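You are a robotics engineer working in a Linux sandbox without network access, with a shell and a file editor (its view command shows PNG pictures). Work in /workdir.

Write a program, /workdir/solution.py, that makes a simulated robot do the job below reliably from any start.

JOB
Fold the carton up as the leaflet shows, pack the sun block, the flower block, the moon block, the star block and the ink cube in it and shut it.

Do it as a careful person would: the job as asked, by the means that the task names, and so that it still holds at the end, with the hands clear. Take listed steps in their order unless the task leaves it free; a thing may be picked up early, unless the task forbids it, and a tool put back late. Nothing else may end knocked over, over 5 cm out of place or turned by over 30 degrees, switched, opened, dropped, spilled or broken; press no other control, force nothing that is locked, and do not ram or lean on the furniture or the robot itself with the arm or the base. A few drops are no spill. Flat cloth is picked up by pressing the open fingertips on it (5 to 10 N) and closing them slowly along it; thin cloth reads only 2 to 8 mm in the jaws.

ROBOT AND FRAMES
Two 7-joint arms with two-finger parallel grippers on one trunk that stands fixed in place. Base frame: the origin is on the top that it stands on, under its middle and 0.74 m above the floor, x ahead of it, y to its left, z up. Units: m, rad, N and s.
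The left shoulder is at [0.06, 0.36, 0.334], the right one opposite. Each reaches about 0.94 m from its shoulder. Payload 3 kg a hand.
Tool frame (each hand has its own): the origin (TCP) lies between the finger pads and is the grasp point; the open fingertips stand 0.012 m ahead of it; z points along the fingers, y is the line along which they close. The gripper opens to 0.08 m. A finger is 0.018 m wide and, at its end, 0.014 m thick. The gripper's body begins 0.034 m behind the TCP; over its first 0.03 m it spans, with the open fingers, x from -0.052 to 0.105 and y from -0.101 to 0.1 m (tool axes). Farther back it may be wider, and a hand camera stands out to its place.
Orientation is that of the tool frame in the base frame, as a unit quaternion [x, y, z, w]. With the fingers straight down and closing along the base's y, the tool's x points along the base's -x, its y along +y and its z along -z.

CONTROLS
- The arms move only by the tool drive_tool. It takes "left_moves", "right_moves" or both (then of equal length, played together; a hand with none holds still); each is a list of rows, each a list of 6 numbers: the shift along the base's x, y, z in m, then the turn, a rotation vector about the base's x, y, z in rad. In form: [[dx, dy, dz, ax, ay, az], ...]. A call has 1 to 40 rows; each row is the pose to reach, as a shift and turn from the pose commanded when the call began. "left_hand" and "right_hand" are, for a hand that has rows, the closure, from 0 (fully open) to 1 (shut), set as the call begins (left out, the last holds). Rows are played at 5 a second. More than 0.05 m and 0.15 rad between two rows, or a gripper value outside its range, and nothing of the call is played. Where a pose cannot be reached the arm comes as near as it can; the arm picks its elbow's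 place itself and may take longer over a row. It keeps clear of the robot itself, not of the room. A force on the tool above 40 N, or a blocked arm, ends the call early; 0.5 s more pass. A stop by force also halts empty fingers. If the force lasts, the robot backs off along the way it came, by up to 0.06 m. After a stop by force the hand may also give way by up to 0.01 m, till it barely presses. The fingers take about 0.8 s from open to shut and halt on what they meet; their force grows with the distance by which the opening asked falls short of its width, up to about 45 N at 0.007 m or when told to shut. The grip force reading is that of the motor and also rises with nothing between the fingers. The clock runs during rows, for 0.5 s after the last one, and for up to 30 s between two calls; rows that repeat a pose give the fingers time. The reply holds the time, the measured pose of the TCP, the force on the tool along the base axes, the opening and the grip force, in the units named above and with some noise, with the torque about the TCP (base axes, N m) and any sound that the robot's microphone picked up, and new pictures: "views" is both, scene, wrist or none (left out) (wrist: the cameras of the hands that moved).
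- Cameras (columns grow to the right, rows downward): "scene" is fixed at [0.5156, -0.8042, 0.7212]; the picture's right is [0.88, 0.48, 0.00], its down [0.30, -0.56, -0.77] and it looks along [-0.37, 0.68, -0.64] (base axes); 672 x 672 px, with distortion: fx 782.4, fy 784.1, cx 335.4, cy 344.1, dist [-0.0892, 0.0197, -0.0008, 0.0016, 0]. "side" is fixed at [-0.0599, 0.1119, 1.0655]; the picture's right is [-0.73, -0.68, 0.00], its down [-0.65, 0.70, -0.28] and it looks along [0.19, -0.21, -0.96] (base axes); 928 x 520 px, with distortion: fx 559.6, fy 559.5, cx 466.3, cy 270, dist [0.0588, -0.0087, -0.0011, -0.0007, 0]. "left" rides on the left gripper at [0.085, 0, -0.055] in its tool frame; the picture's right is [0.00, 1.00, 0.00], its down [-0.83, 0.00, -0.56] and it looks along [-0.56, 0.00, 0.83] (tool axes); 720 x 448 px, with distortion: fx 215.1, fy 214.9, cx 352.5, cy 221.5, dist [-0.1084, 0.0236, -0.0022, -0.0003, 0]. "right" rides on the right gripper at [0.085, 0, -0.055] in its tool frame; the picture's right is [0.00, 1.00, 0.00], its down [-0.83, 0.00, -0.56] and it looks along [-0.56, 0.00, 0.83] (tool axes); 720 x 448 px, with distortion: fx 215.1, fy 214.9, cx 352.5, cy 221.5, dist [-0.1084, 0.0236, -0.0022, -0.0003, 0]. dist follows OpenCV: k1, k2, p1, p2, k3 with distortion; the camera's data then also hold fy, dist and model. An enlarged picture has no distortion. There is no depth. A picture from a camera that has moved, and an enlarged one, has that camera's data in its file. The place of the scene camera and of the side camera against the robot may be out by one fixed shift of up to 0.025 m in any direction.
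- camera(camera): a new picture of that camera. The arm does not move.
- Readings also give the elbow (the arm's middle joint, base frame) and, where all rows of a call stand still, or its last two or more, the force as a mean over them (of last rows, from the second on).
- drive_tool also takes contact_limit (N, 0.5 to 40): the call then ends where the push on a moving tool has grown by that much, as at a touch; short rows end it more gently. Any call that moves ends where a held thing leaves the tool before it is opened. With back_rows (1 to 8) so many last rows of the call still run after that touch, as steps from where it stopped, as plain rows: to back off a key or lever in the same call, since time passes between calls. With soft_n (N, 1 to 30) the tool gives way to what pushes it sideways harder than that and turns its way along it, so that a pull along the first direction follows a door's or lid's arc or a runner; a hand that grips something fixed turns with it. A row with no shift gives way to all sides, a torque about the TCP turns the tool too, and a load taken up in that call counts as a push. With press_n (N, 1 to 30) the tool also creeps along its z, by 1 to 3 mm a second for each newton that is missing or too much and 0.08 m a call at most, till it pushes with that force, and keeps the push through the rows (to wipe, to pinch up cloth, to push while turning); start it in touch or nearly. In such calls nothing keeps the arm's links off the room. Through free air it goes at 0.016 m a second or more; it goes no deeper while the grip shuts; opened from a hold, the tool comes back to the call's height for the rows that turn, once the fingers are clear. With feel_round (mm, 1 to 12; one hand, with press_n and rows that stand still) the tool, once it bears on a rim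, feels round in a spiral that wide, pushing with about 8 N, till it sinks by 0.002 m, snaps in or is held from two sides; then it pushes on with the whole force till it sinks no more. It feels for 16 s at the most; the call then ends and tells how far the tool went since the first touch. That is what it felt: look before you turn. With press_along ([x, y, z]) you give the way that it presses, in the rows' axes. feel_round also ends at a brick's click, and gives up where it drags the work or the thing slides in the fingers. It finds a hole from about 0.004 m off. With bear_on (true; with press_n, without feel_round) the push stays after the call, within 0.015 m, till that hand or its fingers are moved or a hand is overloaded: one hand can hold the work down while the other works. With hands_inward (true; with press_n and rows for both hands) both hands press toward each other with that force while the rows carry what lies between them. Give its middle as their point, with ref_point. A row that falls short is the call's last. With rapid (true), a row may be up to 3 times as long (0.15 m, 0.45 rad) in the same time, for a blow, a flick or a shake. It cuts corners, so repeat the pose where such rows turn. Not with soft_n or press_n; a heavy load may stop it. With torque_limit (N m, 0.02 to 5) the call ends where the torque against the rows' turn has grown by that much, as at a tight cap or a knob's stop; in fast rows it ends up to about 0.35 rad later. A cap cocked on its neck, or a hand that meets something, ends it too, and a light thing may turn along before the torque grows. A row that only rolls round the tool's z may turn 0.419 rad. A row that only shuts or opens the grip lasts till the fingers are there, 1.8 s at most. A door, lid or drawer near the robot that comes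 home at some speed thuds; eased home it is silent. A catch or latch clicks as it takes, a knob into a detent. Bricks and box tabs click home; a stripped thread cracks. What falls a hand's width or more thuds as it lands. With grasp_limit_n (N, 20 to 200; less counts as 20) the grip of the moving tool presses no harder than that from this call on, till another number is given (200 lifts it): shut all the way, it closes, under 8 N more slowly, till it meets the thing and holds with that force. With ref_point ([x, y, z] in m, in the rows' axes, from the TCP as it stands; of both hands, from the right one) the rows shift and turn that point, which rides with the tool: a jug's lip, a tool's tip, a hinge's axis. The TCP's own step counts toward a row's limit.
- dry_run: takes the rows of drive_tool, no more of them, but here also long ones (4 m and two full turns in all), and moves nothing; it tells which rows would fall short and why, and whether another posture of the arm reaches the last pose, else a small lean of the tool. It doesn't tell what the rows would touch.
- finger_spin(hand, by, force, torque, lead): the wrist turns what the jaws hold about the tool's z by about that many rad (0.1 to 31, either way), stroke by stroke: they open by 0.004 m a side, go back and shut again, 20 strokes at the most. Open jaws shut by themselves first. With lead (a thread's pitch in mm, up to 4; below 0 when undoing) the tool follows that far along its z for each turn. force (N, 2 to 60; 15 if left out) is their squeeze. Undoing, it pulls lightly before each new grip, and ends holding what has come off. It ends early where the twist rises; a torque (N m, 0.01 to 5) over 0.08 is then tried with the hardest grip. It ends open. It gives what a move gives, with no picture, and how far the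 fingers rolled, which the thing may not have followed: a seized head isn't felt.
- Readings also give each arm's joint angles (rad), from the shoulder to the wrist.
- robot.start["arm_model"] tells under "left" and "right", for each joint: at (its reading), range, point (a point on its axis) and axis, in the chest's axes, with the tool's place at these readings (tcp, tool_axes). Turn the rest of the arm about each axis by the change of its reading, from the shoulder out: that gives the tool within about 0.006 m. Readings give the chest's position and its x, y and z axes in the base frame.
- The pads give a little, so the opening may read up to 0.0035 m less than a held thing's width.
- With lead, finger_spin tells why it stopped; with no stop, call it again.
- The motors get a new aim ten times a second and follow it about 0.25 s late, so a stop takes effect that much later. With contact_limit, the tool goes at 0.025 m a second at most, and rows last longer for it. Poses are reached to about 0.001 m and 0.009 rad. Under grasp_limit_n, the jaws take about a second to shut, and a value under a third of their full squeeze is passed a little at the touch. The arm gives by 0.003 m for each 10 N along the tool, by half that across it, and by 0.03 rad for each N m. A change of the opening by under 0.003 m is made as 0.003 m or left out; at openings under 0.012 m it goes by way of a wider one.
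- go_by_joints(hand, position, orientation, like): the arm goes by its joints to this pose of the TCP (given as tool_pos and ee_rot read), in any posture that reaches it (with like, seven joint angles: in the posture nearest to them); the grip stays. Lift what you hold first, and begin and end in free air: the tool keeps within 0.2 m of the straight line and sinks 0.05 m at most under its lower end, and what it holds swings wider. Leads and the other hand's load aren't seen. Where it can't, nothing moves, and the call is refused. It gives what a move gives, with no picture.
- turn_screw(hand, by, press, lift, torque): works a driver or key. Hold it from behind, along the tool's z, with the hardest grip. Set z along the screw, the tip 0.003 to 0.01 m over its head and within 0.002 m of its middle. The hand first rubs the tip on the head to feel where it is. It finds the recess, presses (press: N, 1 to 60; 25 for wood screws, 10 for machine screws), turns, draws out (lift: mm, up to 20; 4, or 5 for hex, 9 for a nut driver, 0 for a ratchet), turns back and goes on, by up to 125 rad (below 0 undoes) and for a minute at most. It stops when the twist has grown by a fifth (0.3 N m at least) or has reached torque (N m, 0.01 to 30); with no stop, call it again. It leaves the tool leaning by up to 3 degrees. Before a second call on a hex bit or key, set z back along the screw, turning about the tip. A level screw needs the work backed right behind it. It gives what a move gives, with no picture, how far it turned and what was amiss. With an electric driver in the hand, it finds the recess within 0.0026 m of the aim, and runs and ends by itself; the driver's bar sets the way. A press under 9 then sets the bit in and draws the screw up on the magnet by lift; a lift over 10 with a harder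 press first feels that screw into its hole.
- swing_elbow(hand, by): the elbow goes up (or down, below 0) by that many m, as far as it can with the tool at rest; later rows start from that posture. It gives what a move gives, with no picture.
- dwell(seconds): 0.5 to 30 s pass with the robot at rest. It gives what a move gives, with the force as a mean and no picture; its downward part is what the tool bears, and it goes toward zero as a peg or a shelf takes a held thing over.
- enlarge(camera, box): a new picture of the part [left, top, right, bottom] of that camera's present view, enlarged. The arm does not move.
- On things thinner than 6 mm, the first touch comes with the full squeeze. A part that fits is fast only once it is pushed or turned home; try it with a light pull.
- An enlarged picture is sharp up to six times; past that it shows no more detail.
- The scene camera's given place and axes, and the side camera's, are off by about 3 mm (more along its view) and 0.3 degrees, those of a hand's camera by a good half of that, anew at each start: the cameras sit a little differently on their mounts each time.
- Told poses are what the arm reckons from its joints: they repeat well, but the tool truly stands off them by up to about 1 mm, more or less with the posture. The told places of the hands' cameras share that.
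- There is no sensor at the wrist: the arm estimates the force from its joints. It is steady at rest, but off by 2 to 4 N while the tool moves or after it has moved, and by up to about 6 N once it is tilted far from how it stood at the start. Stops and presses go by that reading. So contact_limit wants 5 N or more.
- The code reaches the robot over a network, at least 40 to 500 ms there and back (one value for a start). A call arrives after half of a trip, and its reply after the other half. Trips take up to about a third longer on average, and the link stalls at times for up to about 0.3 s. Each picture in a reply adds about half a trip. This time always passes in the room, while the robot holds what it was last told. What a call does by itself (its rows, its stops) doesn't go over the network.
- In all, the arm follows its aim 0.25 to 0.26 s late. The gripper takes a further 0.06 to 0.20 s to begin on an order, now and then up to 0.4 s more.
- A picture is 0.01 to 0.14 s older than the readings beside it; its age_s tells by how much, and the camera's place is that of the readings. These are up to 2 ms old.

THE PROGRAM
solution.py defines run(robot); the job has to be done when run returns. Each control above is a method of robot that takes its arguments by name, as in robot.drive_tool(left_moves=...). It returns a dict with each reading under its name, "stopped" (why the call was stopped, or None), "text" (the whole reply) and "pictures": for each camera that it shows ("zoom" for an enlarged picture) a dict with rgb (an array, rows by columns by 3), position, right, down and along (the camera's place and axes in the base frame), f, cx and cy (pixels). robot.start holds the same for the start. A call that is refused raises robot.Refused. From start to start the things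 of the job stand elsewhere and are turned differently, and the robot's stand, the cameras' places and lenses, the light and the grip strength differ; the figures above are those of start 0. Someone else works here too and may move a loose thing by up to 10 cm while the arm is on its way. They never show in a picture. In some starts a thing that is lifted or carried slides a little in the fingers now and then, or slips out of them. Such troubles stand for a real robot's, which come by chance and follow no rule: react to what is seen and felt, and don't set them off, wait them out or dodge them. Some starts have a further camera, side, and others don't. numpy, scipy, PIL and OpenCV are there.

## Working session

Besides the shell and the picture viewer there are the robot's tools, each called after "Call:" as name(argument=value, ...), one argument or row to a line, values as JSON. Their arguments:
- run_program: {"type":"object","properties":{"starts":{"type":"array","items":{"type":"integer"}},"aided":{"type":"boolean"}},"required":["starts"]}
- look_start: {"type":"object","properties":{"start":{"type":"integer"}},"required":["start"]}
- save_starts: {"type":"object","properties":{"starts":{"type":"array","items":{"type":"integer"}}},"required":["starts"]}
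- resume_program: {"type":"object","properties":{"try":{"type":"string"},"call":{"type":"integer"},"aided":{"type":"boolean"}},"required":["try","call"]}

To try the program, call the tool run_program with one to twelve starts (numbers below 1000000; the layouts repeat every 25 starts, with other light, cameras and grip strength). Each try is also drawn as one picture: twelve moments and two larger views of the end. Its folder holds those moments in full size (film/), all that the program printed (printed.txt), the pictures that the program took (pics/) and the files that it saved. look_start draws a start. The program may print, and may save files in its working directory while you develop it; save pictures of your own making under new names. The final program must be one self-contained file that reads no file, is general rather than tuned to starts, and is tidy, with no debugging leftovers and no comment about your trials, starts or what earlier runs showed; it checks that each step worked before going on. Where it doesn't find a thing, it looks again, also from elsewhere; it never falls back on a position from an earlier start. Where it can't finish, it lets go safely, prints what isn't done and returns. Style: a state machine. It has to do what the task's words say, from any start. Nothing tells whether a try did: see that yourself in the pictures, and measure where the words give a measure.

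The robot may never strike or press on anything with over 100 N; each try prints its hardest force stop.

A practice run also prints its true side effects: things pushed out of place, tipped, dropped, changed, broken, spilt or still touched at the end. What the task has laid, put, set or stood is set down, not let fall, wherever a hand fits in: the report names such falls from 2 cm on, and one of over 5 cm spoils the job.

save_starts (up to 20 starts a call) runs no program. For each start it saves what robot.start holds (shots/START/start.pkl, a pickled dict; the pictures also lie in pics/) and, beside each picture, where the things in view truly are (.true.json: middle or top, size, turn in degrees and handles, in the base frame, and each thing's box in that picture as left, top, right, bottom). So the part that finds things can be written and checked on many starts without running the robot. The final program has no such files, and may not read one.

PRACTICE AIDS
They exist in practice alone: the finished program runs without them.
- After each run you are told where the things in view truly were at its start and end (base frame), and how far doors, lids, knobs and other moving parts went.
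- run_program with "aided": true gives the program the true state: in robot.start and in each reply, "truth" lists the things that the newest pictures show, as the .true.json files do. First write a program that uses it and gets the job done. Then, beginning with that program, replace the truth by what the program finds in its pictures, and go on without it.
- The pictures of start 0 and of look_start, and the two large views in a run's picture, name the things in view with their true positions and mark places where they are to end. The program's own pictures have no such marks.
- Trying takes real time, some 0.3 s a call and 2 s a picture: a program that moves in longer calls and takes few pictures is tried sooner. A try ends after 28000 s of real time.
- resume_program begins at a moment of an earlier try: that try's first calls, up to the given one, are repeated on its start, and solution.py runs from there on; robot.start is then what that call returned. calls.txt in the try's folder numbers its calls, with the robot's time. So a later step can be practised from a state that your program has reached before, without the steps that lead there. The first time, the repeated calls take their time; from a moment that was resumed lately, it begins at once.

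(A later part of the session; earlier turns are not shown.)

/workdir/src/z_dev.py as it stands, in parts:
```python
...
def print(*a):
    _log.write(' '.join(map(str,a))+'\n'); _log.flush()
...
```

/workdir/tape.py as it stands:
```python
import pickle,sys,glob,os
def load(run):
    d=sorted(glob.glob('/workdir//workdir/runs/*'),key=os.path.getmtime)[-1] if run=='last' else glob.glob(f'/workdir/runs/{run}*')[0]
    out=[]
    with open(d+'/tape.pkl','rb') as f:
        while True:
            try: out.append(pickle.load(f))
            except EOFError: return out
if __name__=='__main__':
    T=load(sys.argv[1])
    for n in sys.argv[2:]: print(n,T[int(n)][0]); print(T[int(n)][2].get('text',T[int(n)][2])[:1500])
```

```bash
cd /workdir; ./jq 104_start302 316 326 right; ./jq 104_start303 280 330 right | head -0; python3 tape.py 104_start302 323 | cut -c1-900 | tail -22; ls runs/104_start302/film
```

```text
316 go_by [200, 170, 200] [0.29, 0.35, 1.04, 2.19, -0.42, 0.82, 0.03] [182, -249, 616]
318 drive [252, 212, 83] [0.87, 0.58, 0.41, 2.01, -0.73, 0.64, 1.81] [188, -159, 557]
320 drive [253, 212, 49] [0.9, 0.65, 0.36, 1.99, -0.79, 0.59, 1.82] [195, -144, 538]
321 drive [253, 212, 25] [0.92, 0.7, 0.33, 1.97, -0.82, 0.56, 1.85] [198, -133, 524]
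322 drive [252, 212, 25] [0.92, 0.7, 0.33, 1.97, -0.82, 0.56, 1.85] [198, -133, 524]
323 drive [308, -46, 70] [-0.33, 0.44, 0.92, 2.7, -0.97, 0.17, -0.34] [252, -356, 598]
324 drive [308, -45, 70] [-0.32, 0.44, 0.92, 2.7, -0.97, 0.17, -0.34] [252, -355, 598]
325 drive [308, -45, 70] [-0.32, 0.44, 0.92, 2.7, -0.97, 0.17, -0.34] [252, -356, 598]
326 drive [310, -55, 114] [-0.76, 0.42, 1.37, 2.77, -0.78, 0.29, -0.5] [219, -400, 616]
t: 898.0
left_tool_pos: [0.3301, 0.6601, 0.3599]
left_ee_rot: [-0.406, 0.914, -0.001, -0.001]
left_wrist_force: [1.1, 1.0, -1.0]
left_ft_torque: [0.06, 0.21, 0.02]
left_opening: 0.0161
left_grasp_force: 0.0
left_joint angles: [-0.862, -0.463, 0.021, 2.468, 0.012, 1.138, -0.014]
left_elbow: [0.0181, 0.3079, 0.6539]
right_tool_pos: [0.3081, -0.0458, 0.0705]
right_ee_rot: [0.788, -0.606, -0.084, -0.068]
right_wrist_force: [-0.8, -2.1, 4.1]
right_ft_torque: [0.0, -0.13, -0.02]
right_opening: 0.0294
right_grasp_force: 30.5
right_joint angles: [-0.326, 0.443, 0.92, 2.698, -0.969, 0.173, -0.342]
right_elbow: [0.252, -0.3561, 0.5982]
right joints allow a turn about the tool's z of: [3.84, -3.491]
chest position: [0.0002, -0.0, 0.3341]
chest axes: [[1.0, 0.0, 0.0], [0.0, 1.0, 0.0], [0.0, 0.0, 1.0]]
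stops so far: 3, the hardest at 40 N
stopped in row 25 (right hand): the force on the tool passed its limit at 40 N (the readings are from after the stop); the commanded pose is now the measured one
00_0s.png
01_41s.png
02_81s.png
03_125s.png
04_188s.png
05_265s.png
06_388s.png
07_546s.png
08_762s.png
09_898s.png
10_1053s.png
11_1205s.pngException ignored on flushing sys.stdout:
BrokenPipeError: [Errno 32] Broken pipe
```

View /workdir/runs/104_start302/film/09_898s.png

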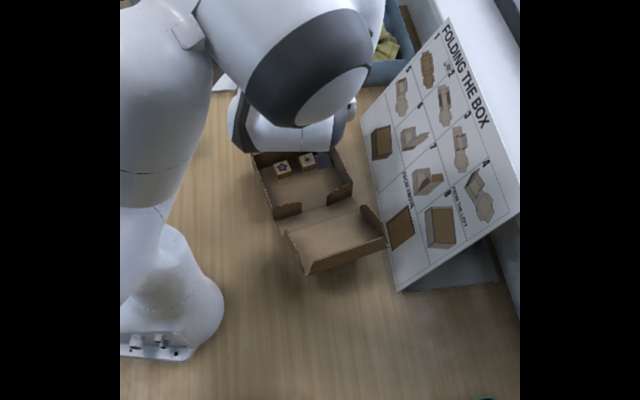

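```bash
cd /workdir; python3 - <<'F'
from tape import load
import glob,numpy as np
np.set_printoptions(precision=2,suppress=True,linewidth=200)
for r in ['104_start302','104_start303','104_start310']:
    T=load(r); print(r)
    for n,(name,kw,o) in enumerate(T):
        if name=='drive_tool' and 'right_moves' in kw and len(kw['right_moves'])>14 and 26<o['right_opening']*1000<33 and n>280 and 'left_moves' not in kw:
            print(n,len(kw['right_moves']),np.array(T[n-1][2]['right_joint angles']),'->',np.array(o['right_joint angles']),np.array(o['right_tool_pos'])*1000,round(o['t']-T[n-1][2]['t'],1))
F
```

```text
104_start302
295 20 [ 0.94  0.7   0.49  2.15 -1.06  0.29  0.71] -> [-0.03  0.48  0.72  2.62 -0.98  0.14 -0.24] [297.7 -11.7  50.8] 5.0
309 17 [ 0.82  0.71  0.51  2.14 -1.01  0.28  0.55] -> [ 0.19  0.37  0.55  2.73 -1.06  0.01 -0.07] [243.5 -25.7  50.8] 4.3
323 25 [ 0.92  0.7   0.33  1.97 -0.82  0.56  1.85] -> [-0.33  0.44  0.92  2.7  -0.97  0.17 -0.34] [308.1 -45.8  70.5] 6.2
104_start303
286 20 [ 0.92  0.71  0.52  2.14 -1.08  0.31  0.72] -> [-0.04  0.5   0.73  2.6  -1.    0.15 -0.22] [302.5 -10.   50.5] 4.6
300 17 [ 0.79  0.73  0.54  2.13 -1.04  0.3   0.56] -> [ 0.15  0.39  0.59  2.72 -1.08  0.02 -0.06] [247.5 -24.3  51. ] 4.0
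314 25 [ 0.9   0.71  0.36  1.97 -0.84  0.58  1.91] -> [-0.2   0.49  0.78  2.65 -1.09  0.15 -0.24] [310.9 -45.1  50.7] 5.7
328 25 [ 0.84  0.74  0.34  1.89 -0.81  0.58  1.78] -> [ 0.01  0.38  0.6   2.76 -1.23  0.01 -0.02] [256.2 -59.1  50.4] 5.7
342 19 [ 0.7   0.75  0.54  2.1  -0.98  0.32  0.44] -> [-0.14  0.37  0.65  2.79 -1.01  0.02 -0.34] [292.3 -86.9  50.8] 4.4
104_start310
363 20 [ 0.9   0.71  0.53  2.15 -1.08  0.31  0.71] -> [-0.05  0.49  0.73  2.61 -1.    0.14 -0.23] [301.2 -12.1  50.8] 4.7
377 17 [ 0.77  0.73  0.56  2.13 -1.06  0.31  0.56] -> [ 0.15  0.38  0.58  2.72 -1.08  0.01 -0.06] [247.2 -26.3  50.5] 4.1
391 25 [ 0.9   0.71  0.36  1.96 -0.84  0.58  1.9 ] -> [-0.21  0.49  0.78  2.66 -1.09  0.15 -0.25] [310.2 -47.   50.5] 5.8
405 25 [ 0.83  0.74  0.34  1.9  -0.82  0.57  1.75] -> [ 0.01  0.37  0.6   2.76 -1.23  0.01 -0.02] [256.3 -61.2  50.3] 5.7
419 19 [ 0.7   0.74  0.54  2.1  -0.99  0.31  0.47] -> [-0.16  0.37  0.66  2.79 -1.02  0.02 -0.35] [292.2 -88.6  50.8] 4.5
```

```bash
cd /workdir; wc -l src/*.py; cat src/d_steps.py
```

```text
  317 src/a_base.py
  182 src/b_view.py
  138 src/c2_eyes.py
  247 src/c_model.py
  456 src/d_steps.py
  188 src/e_job.py
  103 src/z_dev.py
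 1631 total
# ---------------------------------------------------------------- the job

SIDES_PLACE = Place(252, -120, 180)
EARS_PLACE = {FRONT: Place(260, -40, 180), BACK: Place(278, -12, 180)}
FRONT_PLACE = Place(262, -115, 180)
WINGS_PLACE = Place(252, 55, 180)
ROCK_PLACE = Place(255, -40, 185)
PACK_PLACE = Place(280, -50, 195)
PACK_PLACE_AT_EDGE = Place(262, -25, 198)
TRAY_ASIDE = Place(193, 212, 0)
LEAFLET_ASIDE_X = 440.0
BOX_END_X = 192.0
SPOTS = ((-28, -36), (28, -36), (-28, 0), (28, 0), (0, 36), (-28, 38), (28, 38))
SIDE_HAND = {NEAR: "left", FAR: "right"}
CREASE_TIME = 10.0  # seconds for which a fold is held beyond its angle

Pair = namedtuple("Pair", "names hinge length v opening lean overfold rest")
SIDE_PAIR = Pair(SIDES, SIDE_HINGE, WALL, 20, 48, 0, 141, 80)
WING_PAIR = Pair(WINGS, WING_HINGE, WING, 200, 16, 4, 162, 90)


def free_spot(packed):
    """A spot on the floor of the box with room for a block and the fingers."""
    return max(SPOTS, key=lambda spot: min(room_to_grip(Place(*spot, 90), packed), -5))


class Hands:
    """The moves that fold and pack the carton. Each acts on the carton where it was last seen."""

    def __init__(self, arms, carton):
        self.arms = arms
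        self.carton = carton
        self.table_end = np.inf
        self.lid_creased = False

    def at(self, *args, **kwargs):
        return self.carton.place.tool(*args, **kwargs)

    # -- making room

    def slide_leaflet(self, now, goal):
        """Takes the leaflet by a top corner, so that the wrist keeps off what is behind it, and slides it."""
        def grip(place):
            reach = LEAFLET_SLOPE - 25
            spot = place.point((reach * sin(LEAFLET_LEAN) + 2, LEAFLET_WIDTH / 2 - 28, reach * cos(LEAFLET_LEAN)))
            axes = place.axes @ turn((cos(LEAFLET_LEAN), 0, -sin(LEAFLET_LEAN)), -55) @ down(90, LEAFLET_LEAN, 0)
            return Pose(spot - TIP * axes[:, 2], axes)

        def clear(pose):
            back = pose.position - 55 * pose.axes[:, 2]
            return [Pose(back, pose.axes), Pose(back + [-60, 20, 70], pose.axes)]

        arms = self.arms
        beside, above = clear(grip(now))
        arms.arrive("left", above, 40)
        arms.go(left=beside)
        if not arms.go(left=grip(now), step=8, contact_limit=8):
            raise Trouble("the fingers met the leaflet too early")
        arms.grasp("left", 0.5, 10)
        arms.go(left=grip(goal), step=6, swivel=2, hold=1, contact_limit=12)
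        arms.jaws("left", 40)
        arms.go(left=clear(arms.aim["left"]), step=15)

    def slide_tray(self, now, goal, blocks):
        """Takes the tray by its rim, between the blocks, and slides it over the table."""
        taken = [now.local([block.x, block.y, 0])[:2] for block in blocks]
        along = max(range(-40, 100, 5), key=lambda u: min(
            [45, *(np.linalg.norm(spot - [u, -TRAY[1] / 2 + 8]) for spot in taken)]) - abs(u - 30) / 20)

        def grip(place, z=5.5):
            return place.tool((along, -TRAY[1] / 2 + 1.5, z), 0)

        arms = self.arms
        arms.arrive("right", grip(now, 32), 18)
        if not arms.go(right=grip(now), step=5, contact_limit=6):
            raise Trouble("the fingers met something on the tray")
        arms.grasp("right", 0.5, 10)
        arms.go(right=grip(goal), step=8, swivel=2, hold=1)
        arms.jaws("right", 18)

    def drag_blank(self, goal):
        """Presses on the flat blank and drags it toward a place.

        Fingers that are pushed ahead dig in, so they trail behind the wrist and never move away from their arm's base.
        """
        def reach(hand, point):
            return np.linalg.norm(point[:2] - ARM_BASE[hand])

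        now, arms = self.carton.place, self.arms
        spot = max(-106, goal.x - self.table_end + 18), -58, 0
        start, end = now.point(spot), goal.point(spot)
        hand = min(HANDS if reach("right", start) > 350 else ["left"], key=lambda hand: reach(hand, end) - reach(hand, start))
        end[:2] = ARM_BASE[hand] + (end[:2] - ARM_BASE[hand]) * min(1, (reach(hand, start) + 3) / reach(hand, end))
        lean = 26 if end[0] > start[0] else 0

        def fingers(point, yaw, z):
            return Place(*point[:2], yaw).tool((0, 0, z), 0, lean, 180, (-FINGER, 0))

        # The fingers creep on the card, so they go a little farther than the blank is to go.
        end += (end - start) * (0.04 + 2 / max(10, np.linalg.norm(end - start)))
        twist = wrapped(goal.yaw - now.yaw)
        arms.rest(*set(HANDS) - {hand})
        arms.arrive(hand, fingers(start, now.yaw, 12), FULLY_OPEN)
        arms.move(hand, fingers(start, now.yaw, -3), step=2, hold=2)
        arms.move(hand, fingers(end, now.yaw + 1.1 * twist + np.clip(twist, -3, 3), -3), step=3.5, swivel=1.5, hold=2, contact_limit=24)
        dragged = Place(*arms.aim[hand].position[:2], bearing(arms.aim[hand].axes[:, 1]) + 90)
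        self.carton.place = Place(*dragged.point(np.negative(spot))[:2], dragged.yaw)
        arms.move(hand, raised(arms.aim[hand], 10), step=4)

    def take_wall(self, v, lean=0, toward=None, z=32, posture=None):
        """Pinches the far wall with the right hand; returns the grip's pose as a function of place and height."""
        def grip(place, height=z, u=-SIDE_HINGE):
            return place.tool((u, v, height), 90, lean, toward)

        place, slant = self.carton.place, 35 * cos(self.carton.angle["far side"])
        self.arms.arrive("right", grip(place, 70, -SIDE_HINGE - slant), 30, posture)
        if not self.arms.go(right=grip(place, z, -SIDE_HINGE - slant), step=8, contact_limit=8):
            raise Trouble("a finger came down on the side wall")
        self.arms.grasp("right", 0.5, 8, grip(place))
        return grip

    def carry(self, goal):
        grip = self.take_wall(20)
        self.arms.go(right=grip(goal, 33), step=10, swivel=3, hold=1)
        self.carton.place = goal
        self.arms.jaws("right", 30)

    # -- side walls and lid wings

    def fold_pair(self, pair, goal=None):
        """Folds up two flaps that lie flat opposite each other, one hand at each."""
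        arms, edge = self.arms, pair.hinge + pair.length
        table = {NEAR: 0.0, FAR: 0.0}

        def finger(side, u, z, lean=0.0):
            return self.at((side * u, pair.v, z + table[side]), 0, lean, 0 if side == NEAR else 180, (-side * FINGER, 0))

        def both(points, step, lead=0.0, **options):
            """Under load the far arm yields upward and the near one downward, which `lead` makes up for."""
            arms.go(**{hand: [finger(side, u, z + side * lead * min(1, z / 10), lean) for u, z, lean in points]
                       for side, hand in SIDE_HAND.items()}, step=step, hold=1, **options)

        def one(side, points, step):
            arms.move(SIDE_HAND[side], [finger(side, *point) for point in points], step=step, hold=1)

        def span():
            return np.linalg.norm(arms.pose("left").position - arms.pose("right").position)

        def on_edge(angle, bite, lean):
            reach = pair.length - bite
            return pair.hinge + reach * cos(angle) + 0.7 * sin(angle), max(0.5, reach * sin(angle) - 4.5), lean

        def under(angle, bite):
            return (pair.hinge + pair.length * cos(angle) + 1.5 * sin(angle) - bite,
                    min(pair.length - 9, pair.length * sin(angle) - 10), pair.lean)

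        def over(angle):
            reach = pair.length - 10
            return (pair.hinge + reach * cos(angle) + 1.5 * sin(angle), 1.5 + reach * sin(angle) - 1.5 * cos(angle),
                    np.interp(angle, [90, 140], [pair.lean, 15]))

        arms.arrive("left", finger(NEAR, 115, 125), pair.opening, "squeeze near")
        arms.arrive("right", finger(FAR, 135, 125), pair.opening, "squeeze far")
        both([(edge + 6, 35, 0), (edge + 6, 4, 0)], 20)
        both([(edge + 6, -2, 0)], 1, contact_limit=30)
        table = {side: arms.pose(hand).position[2] - TIP for side, hand in SIDE_HAND.items()}

        # Between the fingers the edges centre the blank, and they rise with them.
        both([(edge + 6, 0.3, -3), (edge + 2, 0.3, -3), (edge, 0, -3), (edge - 2, -0.3, -3), (edge - 2, 6, -3)], 3)
        if goal:
            self.carton.place = goal
            arms.go(left=finger(NEAR, edge - 2, 6, -3), right=finger(FAR, edge - 2, 6, -3), step=8, swivel=2, hold=1)
        both([(edge - 2, 15.5, -3)], 3, lead=1.5)
        flat = span()
        for bite in (6, 8, 10, 12, 13.5):
            both([(edge - bite, 15.5, -3)], 2, lead=1.5)
            if flat - span() > 5:
                break
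        else:
            both([(edge - 2, 10, -3), (edge + 6, 4, -3)], 3)
            raise Trouble("the flaps did not give at their creases")

        # Taken anew from lower down, both are creased halfway, so that a finger fits under each.
        arms.wait(2)
        both([(edge - 4, 11, -3), (edge + 2, 7, -3), (edge + 4, 4, -3), (edge + 4, 0.5, -3)], 3)
        both([on_edge(*point) for point in ((8, 2, -3), (12, 4, -3), (18, 6, -3), (24, 6, -3),
                                            (30, 5, -2), (37, 5, 0), (45, 5, 2))], 3, lead=1)
        arms.wait(2)
        both([on_edge(35, 4, 2), on_edge(28, 2, 2), on_edge(22, 0, 2), on_edge(20, -5, 2),
              (edge + 4, 4, 2), (edge - 2.5, 6, 2)], 5)

        # One after the other is folded well past upright, against the other hand.
        # Beyond the table's edge the far finger reaches below the crease, so that the blank cannot tip.
        overhangs = self.carton.place.x + pair.hinge > self.table_end + 10
        foot = (pair.hinge, -4) if overhangs else (pair.hinge + 3, 8)
        for side in (FAR, NEAR):
            one(side, [under(*point) for point in ((27, 3), (32, 4), (38, 4), (45, 3), (55, 2), (65, 2), (75, 2), (90, 2))], 5)
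            one(side, [over(angle) for angle in np.linspace(105, pair.overfold, 6)], 7)
            arms.wait(CREASE_TIME)
            one(side, [over(angle) for angle in np.linspace(pair.overfold - 15, 95, 5)]
                + [(pair.hinge + 14, pair.length - 9, pair.lean)], 10)
            if side == FAR:
                one(side, [(pair.hinge + 14, 20, 10), (pair.hinge + 14, foot[1], 18), (*foot, 18)], 7)
        self.carton.angle.update(dict.fromkeys(pair.names, pair.rest))
        arms.go(left=finger(NEAR, 100, 80), right=finger(FAR, 100, 80, 10))

    # -- ears

    def ear_pose(self, side, end, angle, off=0.0, lift=0.0):
        """Shut fingers against the outside of an ear that stands at an angle; end is -1 in front and 1 behind."""
        along = np.array([-side * sin(angle), end * cos(angle), 0])
        outward = np.array([side * cos(angle), end * sin(angle), 0])
        azimuth = end * side * np.clip(angle, 0 if end > 0 else 12 if side == NEAR else 30, 180 if side == NEAR else 50)
        back = np.interp(angle, [0, 45, 90], (23, 17, 10) if end > 0 else (12, 6, 0)) if side == NEAR else 0
        lean = 4 * outward - back * along
        axes = down(azimuth, np.linalg.norm(lean), bearing(lean))
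        corners = SHUT_FINGERS @ axes.T
        height = 20 - corners[:, 2].min()
        corners = corners[corners[:, 2] + height < 50]
        depth = corners @ outward
        contact = np.average(corners, 0, np.exp(-depth / 1.5))
        spot = [side * 82, end * 68, height + lift] + (40 - contact @ along) * along + (1.5 + off - depth.min()) * outward
        place = self.carton.place
        return Pose(place.point(spot), place.axes @ axes)

    def fold_ears(self, end, sides):
        """One hand folds the ears of one end while the other holds the blank down at the other end."""
        arms = self.arms
        folder, holder = ("left", "right") if end < 0 else ("right", "left")
        spot, azimuth, posture = ((-38, 128), 90, "hold lid") if end < 0 else ((0, -140), -110, "hold front")
        arms.rest(folder)
        arms.arrive(holder, self.at((*spot, 8), azimuth), 56, posture)
        arms.move(holder, self.at((*spot, -3), azimuth), step=2, hold=1)
        for side in sides:
            def pose(angle, **more):
                return self.ear_pose(side, end, angle, **more)

            off = 14 + 75 * max(0.0, cos(self.carton.angle[SIDE_NAME[side]]) - 0.1) + (10 if side == NEAR and end > 0 else 0)
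            arms.arrive(folder, pose(0, off=off, lift=42), 0, EARS[end][side] if side == NEAR else None)
            arms.move(folder, pose(0, off=off), step=15)
            arms.move(folder, [pose(angle) for angle in np.linspace(0, 156, 15)], step=10, hold=1)
            arms.wait(CREASE_TIME)
            arms.move(folder, [pose(angle) for angle in np.linspace(146, 80, 6)]
                      + [pose(75, off=4), pose(75, off=4, lift=42)], step=12)
            self.carton.angle[EARS[end][side]] = 88
        if end > 0:
            above, *push = (self.at((u, 50, z), 170, 15, 270) for u, z in ((116, 64), (116, 38), (91, 38), (104, 38), (104, 64)))
            arms.swing("right", raised(above, 70), "near wall")
            arms.go(right=[above, *push], step=12)
        arms.move(holder, raised(arms.aim[holder], 60))

    # -- front wall

    def on_inner_wall(self, u, angle):
        """A point near the end of the inner wall, bent by an angle over the upright front wall."""
        return u, -FRONT_HINGE + 42 * sin(angle) - 1.5 * cos(angle), 50 + 42 * cos(angle) + 1.5 * sin(angle)

    def straddle(self, v, z, y, lean=0):
        """The left hand across the front wall, with the point that is y behind the middle of its fingers at (v, z)."""
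        return self.at((10, v, z), 0, lean, -90, (0, -y))

    def hold_for_front(self, z):
        """The right hand takes the carton to where the front wall is folded; returns its grip as a function of height."""
        grip = self.take_wall(44, 25, 90, posture="hold wall")
        self.arms.go(right=grip(FRONT_PLACE, z), step=8, swivel=3, hold=1)
        self.carton.place = FRONT_PLACE
        return lambda height: grip(FRONT_PLACE, height)

    def raise_front(self):
        """Creases the front wall upright and the inner wall over the ears, and lets them spring back halfway."""
        arms = self.arms

        def under(angle, bite, lean):
            return self.at((-55, -FRONT_HINGE - FRONT_LENGTH * cos(angle) - 1.5 * sin(angle) + 12 * sin(lean) + bite,
                            1.5 + FRONT_LENGTH * sin(angle) - 12 * cos(lean)), -90, lean, -90, (-FINGER, 0))

        def creasing(angle):
            return self.at(self.on_inner_wall(-45, angle), -90, 3 + angle / 6, -90, (-FINGER, 0))

        # The right hand lifts the carton a little, so that a left finger gets under the front edge.
        grip = self.hold_for_front(46)
        arms.arrive("left", under(9, -14, 15), 0, "raise front")
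        arms.go(left=under(9, 3.5, 15), step=3, hold=1)
        arms.go(left=[under(13, 4, 15), under(18, 4, 15)], right=[grip(38), grip(29.5)], step=3, hold=1)
        arms.go(left=[under(*point) for point in ((25, 3, 15), (32, 3, 15), (40, 3, 15), (50, 2, 12), (60, 2, 8),
                                                  (70, 1, 5), (75, 1, 4), (80, 1, 3), (85, 1, 3), (90, 0, 3))], step=4, hold=1)
        arms.go(left=[creasing(angle) for angle in (5, 15, 30, 45, 60, 75, 90)], step=5, hold=1)
        arms.wait(5)
        arms.go(left=[creasing(angle) for angle in (70, 50, 30, 10)] + [under(angle, -3, 10) for angle in (80, 65, 50)], step=12)
        arms.go(left=raised(under(50, -20, 10), 30), right=grip(31.5))
        self.carton.angle.update({"front wall": 50, "wall top": 30, "inner wall": 30})

    def roll_front(self):
        """Rolls the inner wall over the ears: the open left hand pushes it in with one finger and straddles both walls."""
        arms, gap = self.arms, 46
        outside = gap / 2 + FINGER_END
        arms.swing("left", self.straddle(-125, 110, outside), "roll front")
        arms.move("left", self.straddle(-125, 85, outside, 6), gap)
        if self.carton.angle["inner wall"] < 60:
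            arms.go(left=[self.straddle(-108, 78, outside, 12), self.straddle(-85, 87, outside, 15)]
                    + [self.straddle(*self.on_inner_wall(0, angle)[1:], outside, lean)
                       for angle, lean in ((15, 18), (30, 22), (45, 28), (52, 34))], step=8)
        else:
            arms.go(left=[self.straddle(v, z, -gap / 2, 36) for v, z in ((-140, 60), (-114, 38), (-98, 41))], step=8)

        # The wall is set upright while the inner wall still slopes upward, or that would drag an ear in with it.
        arms.go(left=[self.straddle(v, z, -gap / 2, lean) for v, z, lean in
                      ((-85, 46, 36), (-74.5, 44, 36), (-74, 42, 24), (-74, 38, 12), (-74, 21, 12))], step=4, swivel=4, hold=3)
        arms.move("right", raised(arms.aim["right"], 1.5), 32, hold=3)
        arms.go(right=[self.at((-SIDE_HINGE, 60, 66), 90, 25, 90), self.at((-125, 90, 90), 90, 15, 90)])
        self.carton.angle.update({"front wall": 55, "wall top": 40, "inner wall": 70})

    def latch_front(self):
        """Works the inner wall upright by squeezes, and with the fingers still round it presses on its top with the palm.

        With the fingers apart, the palm rolls the wall's top flat; with them just shut, it drives the tabs into their slots.
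        """
        def fingers(gap, z, roll=0):
            return self.straddle(-74.4, z, -max(gap, 3 * CARD) / 2, -roll)

        arms = self.arms
        for gap, z in ((36, 25), (28, 21), (22, 17), (28, 11)):
            arms.move("left", fingers(gap, z), gap, step=5, hold=2)
        for gap in 3 * (22, 28, 7, 13, 7, 13):
            arms.move("left", fingers(gap, 11), gap, hold=4)
            arms.go(left=fingers(gap, -4, 5 if gap > 20 else 0), step=1.2, hold=2, contact_limit=32)
            arms.wait(3)
            if arms.clicks >= 2:
                break
            arms.go(left=fingers(gap, 11), step=3, hold=1)
        arms.move("left", self.straddle(-69, 14, 0), 50, hold=3)
        arms.go(left=self.straddle(-69, 80, 0))

    # -- back wall and lid flap

    def fold_back(self):
        """Creases the back wall by rocking the box back onto it, while the lid lies on the table."""
        arms = self.arms
        grip = self.take_wall(-33, 33, 270, 31, "rock")
        level, hinge = grip(ROCK_PLACE), ROCK_PLACE.point((0, BACK_HINGE, 1.5))

        def rocked(angle):
            tilt = turn(ROCK_PLACE.axes[:, 0], -angle)
            return Pose(hinge + tilt @ (level.position - hinge), tilt @ level.axes)

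        arms.go(right=[rocked(angle) for angle in np.linspace(0, 75, 12)], step=12, hold=2)
        arms.wait(CREASE_TIME)
        arms.go(right=[rocked(angle) for angle in np.linspace(68, 0, 11)], step=15, hold=2)
        self.carton.place = PACK_PLACE if PACK_PLACE.x + 60 < self.table_end else PACK_PLACE_AT_EDGE
        self.carton.angle["back wall"] = 28
        arms.go(right=grip(self.carton.place), step=10, swivel=3, hold=1)
        arms.jaws("right", 28)

    def fold_flap(self):
        """Takes the flap at the end of the raised lid and turns it about its crease."""
        arms = self.arms
        crease = self.carton.flap_crease()
        slope = self.carton.angle["back wall"] + self.carton.angle["lid"] + self.carton.angle["flap"]

        def grip(angle, reach=15):
            return self.at((-25, crease[1] + reach * cos(angle), crease[2] + reach * sin(angle)), 0, 90 - angle, 90)

        first, last = max(slope, 62), self.carton.angle["back wall"] + self.carton.angle["lid"] + 117
        arms.swing("right", grip(90, 90), "flap")
        arms.move("right", grip(first, 65), FULLY_OPEN)
        arms.go(right=grip(first), step=15)
        arms.grasp("right", 0.5, 8)
        arms.go(right=[grip(angle) for angle in np.linspace(first, last, 13)[1:]], swivel=5, hold=1)
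        arms.wait(CREASE_TIME)
        arms.go(right=[grip(angle) for angle in np.linspace(last, last - 43, 5)[1:]], swivel=5, hold=1)
        self.carton.angle["flap"] = 68
        arms.jaws("right", 56)
        arms.go(right=grip(last - 43, 70))

    # -- blocks

    def pack(self, block, spot):
        arms, box = self.arms, self.carton.place
        grip = block.tool((0, 0, 12), 0, pick_lean(block, box))
        arms.move("right", raised(grip, 24), 48)
        if not arms.go(right=grip, step=8, contact_limit=8):
            raise Trouble("a finger came down on a block")
        arms.grasp("right", 15, 45)

        # The block stays low until it has to pass over the front wall.
        way = [raised(grip, 26), self.at((spot[0], -116, 38), 90, 12), self.at((spot[0], -104, 70), 90, 12)]
        if box.local(grip.position)[1] > -150:
            way = [raised(grip, 62)]
        arms.go(right=way + [self.at((*spot, z), 90, 12) for z in (70, 38)], step=24)
        arms.go(right=self.at((*spot, 11.5), 90, 12), step=5, hold=1, contact_limit=12)
        arms.jaws("right", 38)
        arms.go(right=self.at((*spot, 62), 90, 12))
        arms.lift_elbows("right")

    # -- lid

    def shut(self):
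        """The right hand brings the lid down; the left keeps the box from sliding and then tucks the flap in."""
        arms = self.arms

        def behind(angle, u, gap=0):
            reach = WALL + LID
            return self.at((u, BACK_HINGE + reach * cos(angle) + 11 + gap, reach * sin(angle) - 16.5), 90)

        def on_lid(angle, reach=40, lean=10, u=-20):
            return self.at((u, BACK_HINGE - reach * cos(angle) + 1.5 * sin(angle), 50.4 + reach * sin(angle) + 1.5 * cos(angle)),
                           90, lean, 90, (-FINGER, 0))

        def stop(v, z):
            return self.at((-105, v, z), 270, 12, 270, (-FINGER, 0))

        def tuck(v, z, u=15):
            return self.at((u, v, z), 270, 8, 270, (-FINGER, 0))

        # A straight lid is raised by its end; one that has sprung open again is pushed just above its crease.
        slope = self.carton.angle["back wall"]
        way = [behind(slope, -40, 14), *(behind(angle, np.interp(angle, [60, 80], [-40, -30])) for angle in np.linspace(slope, 88, 7)),
               *(on_lid(*point) for point in ((86, 115, 12, -30), (78, 105, 15, -30), (74, 88, 15, -30), (67, 84, 15, -30),
                                              (60, 78, 15, -25), (55, 60, 14)))]
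        if self.lid_creased:
            way = [self.at((-20, 190, 80), 90, 12)]
        arms.park_left()
        arms.arrive("right", self.at((-45, 100, 215), 90), 44, "lid")
        arms.go(right=[self.at((-45, 250, 160), 90), way.pop(0)])
        arms.rest("left")
        arms.swing("left", stop(-60, 160), "stop")
        arms.move("left", stop(-82, 62), FULLY_OPEN)
        arms.go(left=[stop(-82, 22), stop(-74.5, 22)], step=10, hold=1)
        arms.go(right=[*way, on_lid(53, 40, 12)], step=10, hold=1)
        self.lid_creased = True
        arms.go(right=[on_lid(angle) for angle in (47, 42, 35, 30)], step=5, hold=1)
        arms.go(left=[stop(-92, 24), stop(-108, 67)], step=10, hold=1)
        arms.go(right=[on_lid(25), on_lid(20)], step=5, hold=1)
        arms.swing("left", tuck(-108, 70, -20), "tuck")
        arms.move("left", tuck(-95, 67), 64)
        arms.go(left=tuck(-58, 67), step=4, hold=1)
        arms.go(right=[on_lid(angle) for angle in (17, 14, 11)], left=[tuck(-59, z) for z in (63, 60, 58)], step=1.5, hold=1)
        arms.go(left=[tuck(-100, 66), tuck(-115, 80, -10)], step=10)
        arms.go(right=[on_lid(angle) for angle in (8, 4, 0)], step=2, hold=1)
        self.carton.angle.update({"back wall": 89, "lid": 92, "flap": 88})
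        arms.wait(CREASE_TIME)
        arms.go(right=[on_lid(10), self.at((-25, 90, 120), 90)], step=10)

    def push_box(self, by):
        """Pushes the shut box toward the robot with open fingers against its far wall."""
        def fingers(u, z=15):
            return self.at((u, 0, z), 0, 15, 180, (FINGER, 0))

        wall = -SIDE_HINGE - 1.5
        self.arms.arrive("right", fingers(wall - 10, 70), FULLY_OPEN)
        self.arms.go(right=fingers(wall - 10), step=15)
        self.arms.go(right=fingers(wall + by), step=6, hold=1)
        self.arms.go(right=[fingers(wall + by - 10), fingers(wall + by - 10, 70)], step=15)
        self.carton.place = Place(*self.carton.place.point((by, 0, 0))[:2], self.carton.place.yaw)
```

```bash
cd /workdir; cat src/e_job.py; cat src/z_dev.py
```

```text
State = namedtuple("State", "task visits")
STATES = {
    "survey": State("find the carton", 3),
    "clear_leaflet": State("slide the leaflet aside", 5),
    "clear_tray": State("slide the tray aside", 5),
    "place_blank": State("drag the blank between the arms", 16),
    "fold_sides": State("fold up the side walls", 6),
    "fold_ears": State("fold in the ears", 14),
    "fold_front": State("roll the front wall over and latch it", 6),
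    "fold_wings": State("fold up the lid's wings", 8),
    "fold_back": State("fold up the back wall", 8),
    "fold_flap": State("fold the lid's flap", 6),
    "pack": State("pack the blocks", 20),
    "shut": State("shut the lid", 6),
    "move_box": State("push the box back", 5),
    "return_tray": State("put the tray back", 5),
    "return_leaflet": State("put the leaflet back", 5),
}
MOST_TROUBLES = 12


class Job:
    """The state machine. A state looks first, and then either hands on to the next state or acts and is entered again."""

    def __init__(self, robot):
        self.arms = Arms(robot)
        self.carton = Carton()
        self.eyes = Eyes(self.arms, self.carton)
        self.hands = Hands(self.arms, self.carton)
        self.leaflet_home = self.tray_home = None

    def standing(self, names, least, most=180):
        return all(least < self.carton.angle[name] < most for name in names)

    def brought_to(self, place):
        """Tells whether the carton is at a work place, and carries it there if not."""
        if self.carton.place.near(place, 8, 3):
            return True
        self.arms.rest("left")
        self.hands.carry(place)
        return False

    def survey(self):
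        self.hands.table_end = self.eyes.survey()
        return "clear_leaflet" if self.hands.table_end > LEAFLET_ASIDE_X else "clear_tray"

    def clear_leaflet(self):
        now = self.eyes.leaflet()
        self.leaflet_home = self.leaflet_home or now
        if now is None or now.x - LEAFLET_WIDTH / 2 * abs(sin(now.yaw)) > LEAFLET_ASIDE_X - 12:
            return "clear_tray"
        self.hands.slide_leaflet(now, Place(LEAFLET_ASIDE_X, now.y, 0))
        return "clear_leaflet"

    def clear_tray(self):
        now, blocks = self.eyes.tray()
        self.tray_home = self.tray_home or now
        if now.near(TRAY_ASIDE, 10, 4):
            return "place_blank"
        self.hands.slide_tray(now, TRAY_ASIDE, blocks.values())
        return "clear_tray"

    def place_blank(self):
        self.eyes.look()
        if self.carton.place.near(SIDES_PLACE, 10, 4):
            return "fold_sides"
        self.hands.drag_blank(SIDES_PLACE)
        return "place_blank"

    def fold_sides(self):
        self.eyes.look(SIDES)
        if self.standing(SIDES, 65):
            return "fold_ears"
        if not self.carton.place.near(SIDES_PLACE, 14, 5):
            return "place_blank"
        self.hands.fold_pair(SIDE_PAIR, SIDES_PLACE)
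        return "fold_sides"

    def fold_ears(self):
        self.eyes.look([*SIDES, *EARS[FRONT].values(), *EARS[BACK].values()])
        for end, ears in EARS.items():
            flat = [side for side, name in ears.items() if not self.standing([name], 70)]
            if flat:
                if self.brought_to(EARS_PLACE[end]):
                    self.hands.fold_ears(end, flat)
                return "fold_ears"
        return "fold_front"

    def fold_front(self):
        if self.arms.clicks >= 2:
            self.carton.latch()
            return "fold_wings"
        self.eyes.look(SIDES)
        self.arms.rest("left")
        if self.standing(["inner wall"], 60):
            self.hands.hold_for_front(31.5)
        else:
            self.hands.raise_front()
        self.hands.roll_front()
        self.hands.latch_front()
        return "fold_front"

    def fold_wings(self):
        self.eyes.look(WINGS)
        if self.standing(WINGS, 75):
            return "fold_back"
        if self.brought_to(WINGS_PLACE):
            self.hands.fold_pair(WING_PAIR)
        return "fold_wings"

    def fold_back(self):
        self.eyes.look(["back wall"], "right" if self.standing(["back wall"], 18) else "left")
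        if self.standing(["back wall"], 18):
            return "fold_flap"
        if self.brought_to(ROCK_PLACE):
            self.arms.park_left()
            self.hands.fold_back()
        return "fold_back"

    def fold_flap(self):
        self.arms.park_left()
        self.eyes.look(["back wall", "flap"] if self.standing(["flap"], 45) else ["back wall"], "right")
        if self.standing(["flap"], 55):
            return "pack"
        self.hands.fold_flap()
        return "fold_flap"

    def pack(self):
        self.arms.park_left()
        packed = self.eyes.packed()
        missing = [name for name in BLOCKS if name not in packed]
        if not missing:
            return "shut"
        self.hands.pack(self.eyes.block(missing[0]), free_spot(packed.values()))
        return "pack"

    def shut(self):
        if self.hands.lid_creased:
            self.eyes.look(["back wall", "lid"])
        else:
            self.eyes.look(["back wall"], "right")
        if self.standing(["back wall", "lid"], 80):
            return "move_box"
        self.hands.shut()
        return "shut"

    def move_box(self):
        self.eyes.look()
        if self.carton.place.x < BOX_END_X + 25:
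            return "return_tray"
        self.arms.rest("left")
        self.hands.push_box(self.carton.place.x - BOX_END_X)
        return "move_box"

    def return_tray(self):
        now, blocks = self.eyes.tray()
        if now.near(self.tray_home, 15, 6):
            return "return_leaflet"
        self.hands.slide_tray(now, self.tray_home, blocks.values())
        return "return_tray"

    def return_leaflet(self):
        home = self.leaflet_home
        now = home and self.eyes.leaflet()
        if now is None:
            return None
        overlap = home.local(block_of(self.carton.place, (-85, 85), (-76, 76), (0,)))[:, 0].max() + 10
        goal = Place(*home.point((max(0, overlap), 0, 0))[:2], home.yaw)
        if now.near(goal, 15, 6):
            return None
        self.hands.slide_leaflet(now, goal)
        return "return_leaflet"


def run(robot):
    job, visits = Job(robot), Counter()
    state = "survey"
    while state and visits[state] < STATES[state].visits and visits[Trouble] < MOST_TROUBLES:
        visits[state] += 1
        try:
            state = getattr(job, state)()
        except Trouble as trouble:
            print(f"Trouble while trying to {STATES[state].task}: {trouble}")
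            visits[Trouble] += 1
            job.arms.back_off()
    job.arms.back_off()
    if state:
        print("Not done:", "; ".join(step.task for step in list(STATES.values())[list(STATES).index(state):]))

# ---- practice only ----
import pickle as _pk, traceback as _tb, builtins as _bi
np.set_printoptions(precision=1,suppress=True,linewidth=200)
_log=open('log.txt','w'); _T={}; _tape=None
def print(*a):
    _log.write(' '.join(map(str,a))+'\n'); _log.flush()
def _mir(eyes,x,y,yaw): return Place(x,-y,-yaw) if eyes.arms.mirrored else Place(x,y,yaw)
def _truth(eyes,name):
    t=_T.get(name)
    if not t: return None
    x,y,yaw=t['centre'][0]*1000,t['centre'][1]*1000,t['yaw']
    if 'leaflet' in name: yaw=wrapped(yaw+90,180); x,y=x-96*cos(yaw),y-96*sin(yaw)
    if 'tray' in name: yaw=wrapped(yaw,180)
    return _mir(eyes,x,y,yaw)
def _truth_blocks(eyes): return [_truth(eyes,n) for n in _T if n.endswith(' block') or n=='ink cube']
def _truth_angles(mirrored):
    far,near=('right','left') if mirrored else ('left','right')
    N={'front wall':'front wall','wall top':'wall top','inner wall':'inner wall','back wall':'back wall','lid':'lid','lid flap':'flap'}
    for a,b in ((far,'far'),(near,'near')): N.update({a+' side':b+' side',a+' front ear':b+' front ear',a+' back ear':b+' back ear',a+' lid wing':b+' wing'})
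    return {b:_T['carton '+a]['now'] for a,b in N.items() if 'carton '+a in _T}
def _truth_place(mirrored):
    t=_T['carton']; x,y,yaw=t['centre'][0]*1000,t['centre'][1]*1000,t['yaw']
    return Place(x,-y,(180-yaw)%360) if mirrored else Place(x,y,yaw%360)
def _short(A): return ' '.join(f"{''.join(w[0] for w in n.split())}={a:.0f}" for n,a in A.items() if abs(a)>2)
def _watch(cls,name,show):
    f=getattr(cls,name)
    def g(self,*a,**k):
        r=f(self,*a,**k)
        try: show(self,r,*a)
        except Exception as e: print('  show failed',repr(e))
        return r
    setattr(cls,name,g)
def _err(eyes,p,name,period=360):
    t=_truth(eyes,name)
    if p is None or t is None: return f'{np.array(p) if p else p}'
    e=np.array(p)-t; e[2]=wrapped(e[2],period); return f'{np.array(p)} err {e}'
def _show_carton(eyes,r,*a):
    c=eyes.carton; s=f'  see {np.array(c.place)} q={_Q[0]:.2f} {_short(c.angle)}'
    if 'carton' in _T:
        A=_truth_angles(eyes.arms.mirrored); e=np.array(c.place)-_truth_place(eyes.arms.mirrored); e[2]=wrapped(e[2])
        s+=f' | err {e} '+' '.join(f"{''.join(w[0] for w in n.split())}:{a:.0f}" for n,a in A.items() if abs(a-c.angle[n])>4.5)
    print(s)
_Q=[0]
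_watch(Carton,'find',lambda c,r,*a:_Q.__setitem__(0,r))
_watch(Eyes,'survey',_show_carton)
_watch(Eyes,'_fit',_show_carton)
_watch(Eyes,'leaflet',lambda e,r:print('  leaflet',_err(e,r,'box folding leaflet')))
_watch(Eyes,'tray',lambda e,r:print('  tray',_err(e,r[0],'order tray'),len(r[1])))
_watch(Eyes,'block',lambda e,r,n:print('  ',n,_err(e,r,n,90)))
_watch(Eyes,'packed',lambda e,r:print('  packed',*(f'{n[:4]}{np.array(p).round()}' for n,p in r.items())))
def _peek(arms,cam='left',only=None):
    arms.robot.camera(camera=cam); A=_truth_angles(arms.mirrored)
    print('  peek',np.array(_truth_place(arms.mirrored)),round(_T['carton']['centre'][2]*1000),_short({n:a for n,a in A.items() if not only or any(w in n for w in only)}))
def _announce(name):
    f=getattr(Job,name)
    def g(self): print('STATE',name); return f(self)
    setattr(Job,name,g)
for _n in STATES: _announce(_n)
_inner=run
class _Tape:
    def __init__(s,robot):
        s._r=robot; s._n=0; s.Refused=robot.Refused; s._old=[]; s._f=open('tape.pkl','wb')
        if _RESUME:
            with open(_RESUME[0],'rb') as f: s._old=[_pk.load(f) for _ in range(_RESUME[1]+1)]
            s.start=s._unpack(s._old[0][2]); _pk.dump(s._old[0],s._f)
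        else:
            s.start=robot.start; _pk.dump(('start',{},s._pack(robot.start)),s._f)
        s._note('start',{},s.start)
    def _pack(s,o):
        o=dict(o)
        if o.get('pictures'): o['pictures']={k:{**c,'rgb':cv2.imencode('.png',c['rgb'])[1].tobytes()} for k,c in o['pictures'].items()}
        return o
    def _unpack(s,o):
        o=dict(o)
        if o.get('pictures'): o['pictures']={k:{**c,'rgb':cv2.imdecode(np.frombuffer(c['rgb'],'u1'),1)} for k,c in o['pictures'].items()}
        return o
    def _note(s,name,kw,o):
        for t in o.get('truth') or []: _T[t['name']]=t
        hs=[h for h in HANDS if h+'_moves' in kw or kw.get('hand')==h]; f=lambda a,k=1:','.join(f'{x*k:.0f}' for x in a)
        ex=[l for l in o.get('text','').split('\n') if 'heard' in l or 'out of reach' in l]
        print(f"#{s._n} {name[:5]}",*(f"{h[0]}={f(o[h+'_tool_pos'],1000)} F={f(o[h+'_wrist_force'])} op={o[h+'_opening']*1000:.0f}" for h in hs),*(['STOP',o['stopped'][:120]] if o.get('stopped') else []),*ex)
        return o
    def __getattr__(s,name):
        def call(**kw):
            s._n+=1
            if s._n<len(s._old):
                e=s._old[s._n]; _pk.dump(e,s._f); s._f.flush()
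                if e[0]!=name: print('REPLAY MISMATCH',s._n,e[0],name); raise SystemExit
                for k in ('left_moves','right_moves'):
                    if (k in kw)!=(k in e[1]) or k in kw and np.abs(np.array(kw[k][-1])-e[1][k][-1]).max()>3e-4: print('REPLAY DIFFERS',s._n,k)
                if s._n==len(s._old)-1: print('=== live from here')
                if 'refused' in e[2]: raise s.Refused(e[2]['refused'])
                return s._note(name,kw,s._unpack(e[2]))
            try: o=getattr(s._r,name)(**kw)
            except s.Refused as x:
                print(f'#{s._n} REFUSED',x); _pk.dump((name,kw,{'refused':str(x)}),s._f); s._f.flush(); raise
            _pk.dump((name,kw,s._pack(o)),s._f); s._f.flush(); return s._note(name,kw,o)
        return call
def run(robot):
    try: _inner(_Tape(robot))
    except SystemExit: pass
    except Exception: print(_tb.format_exc())
```

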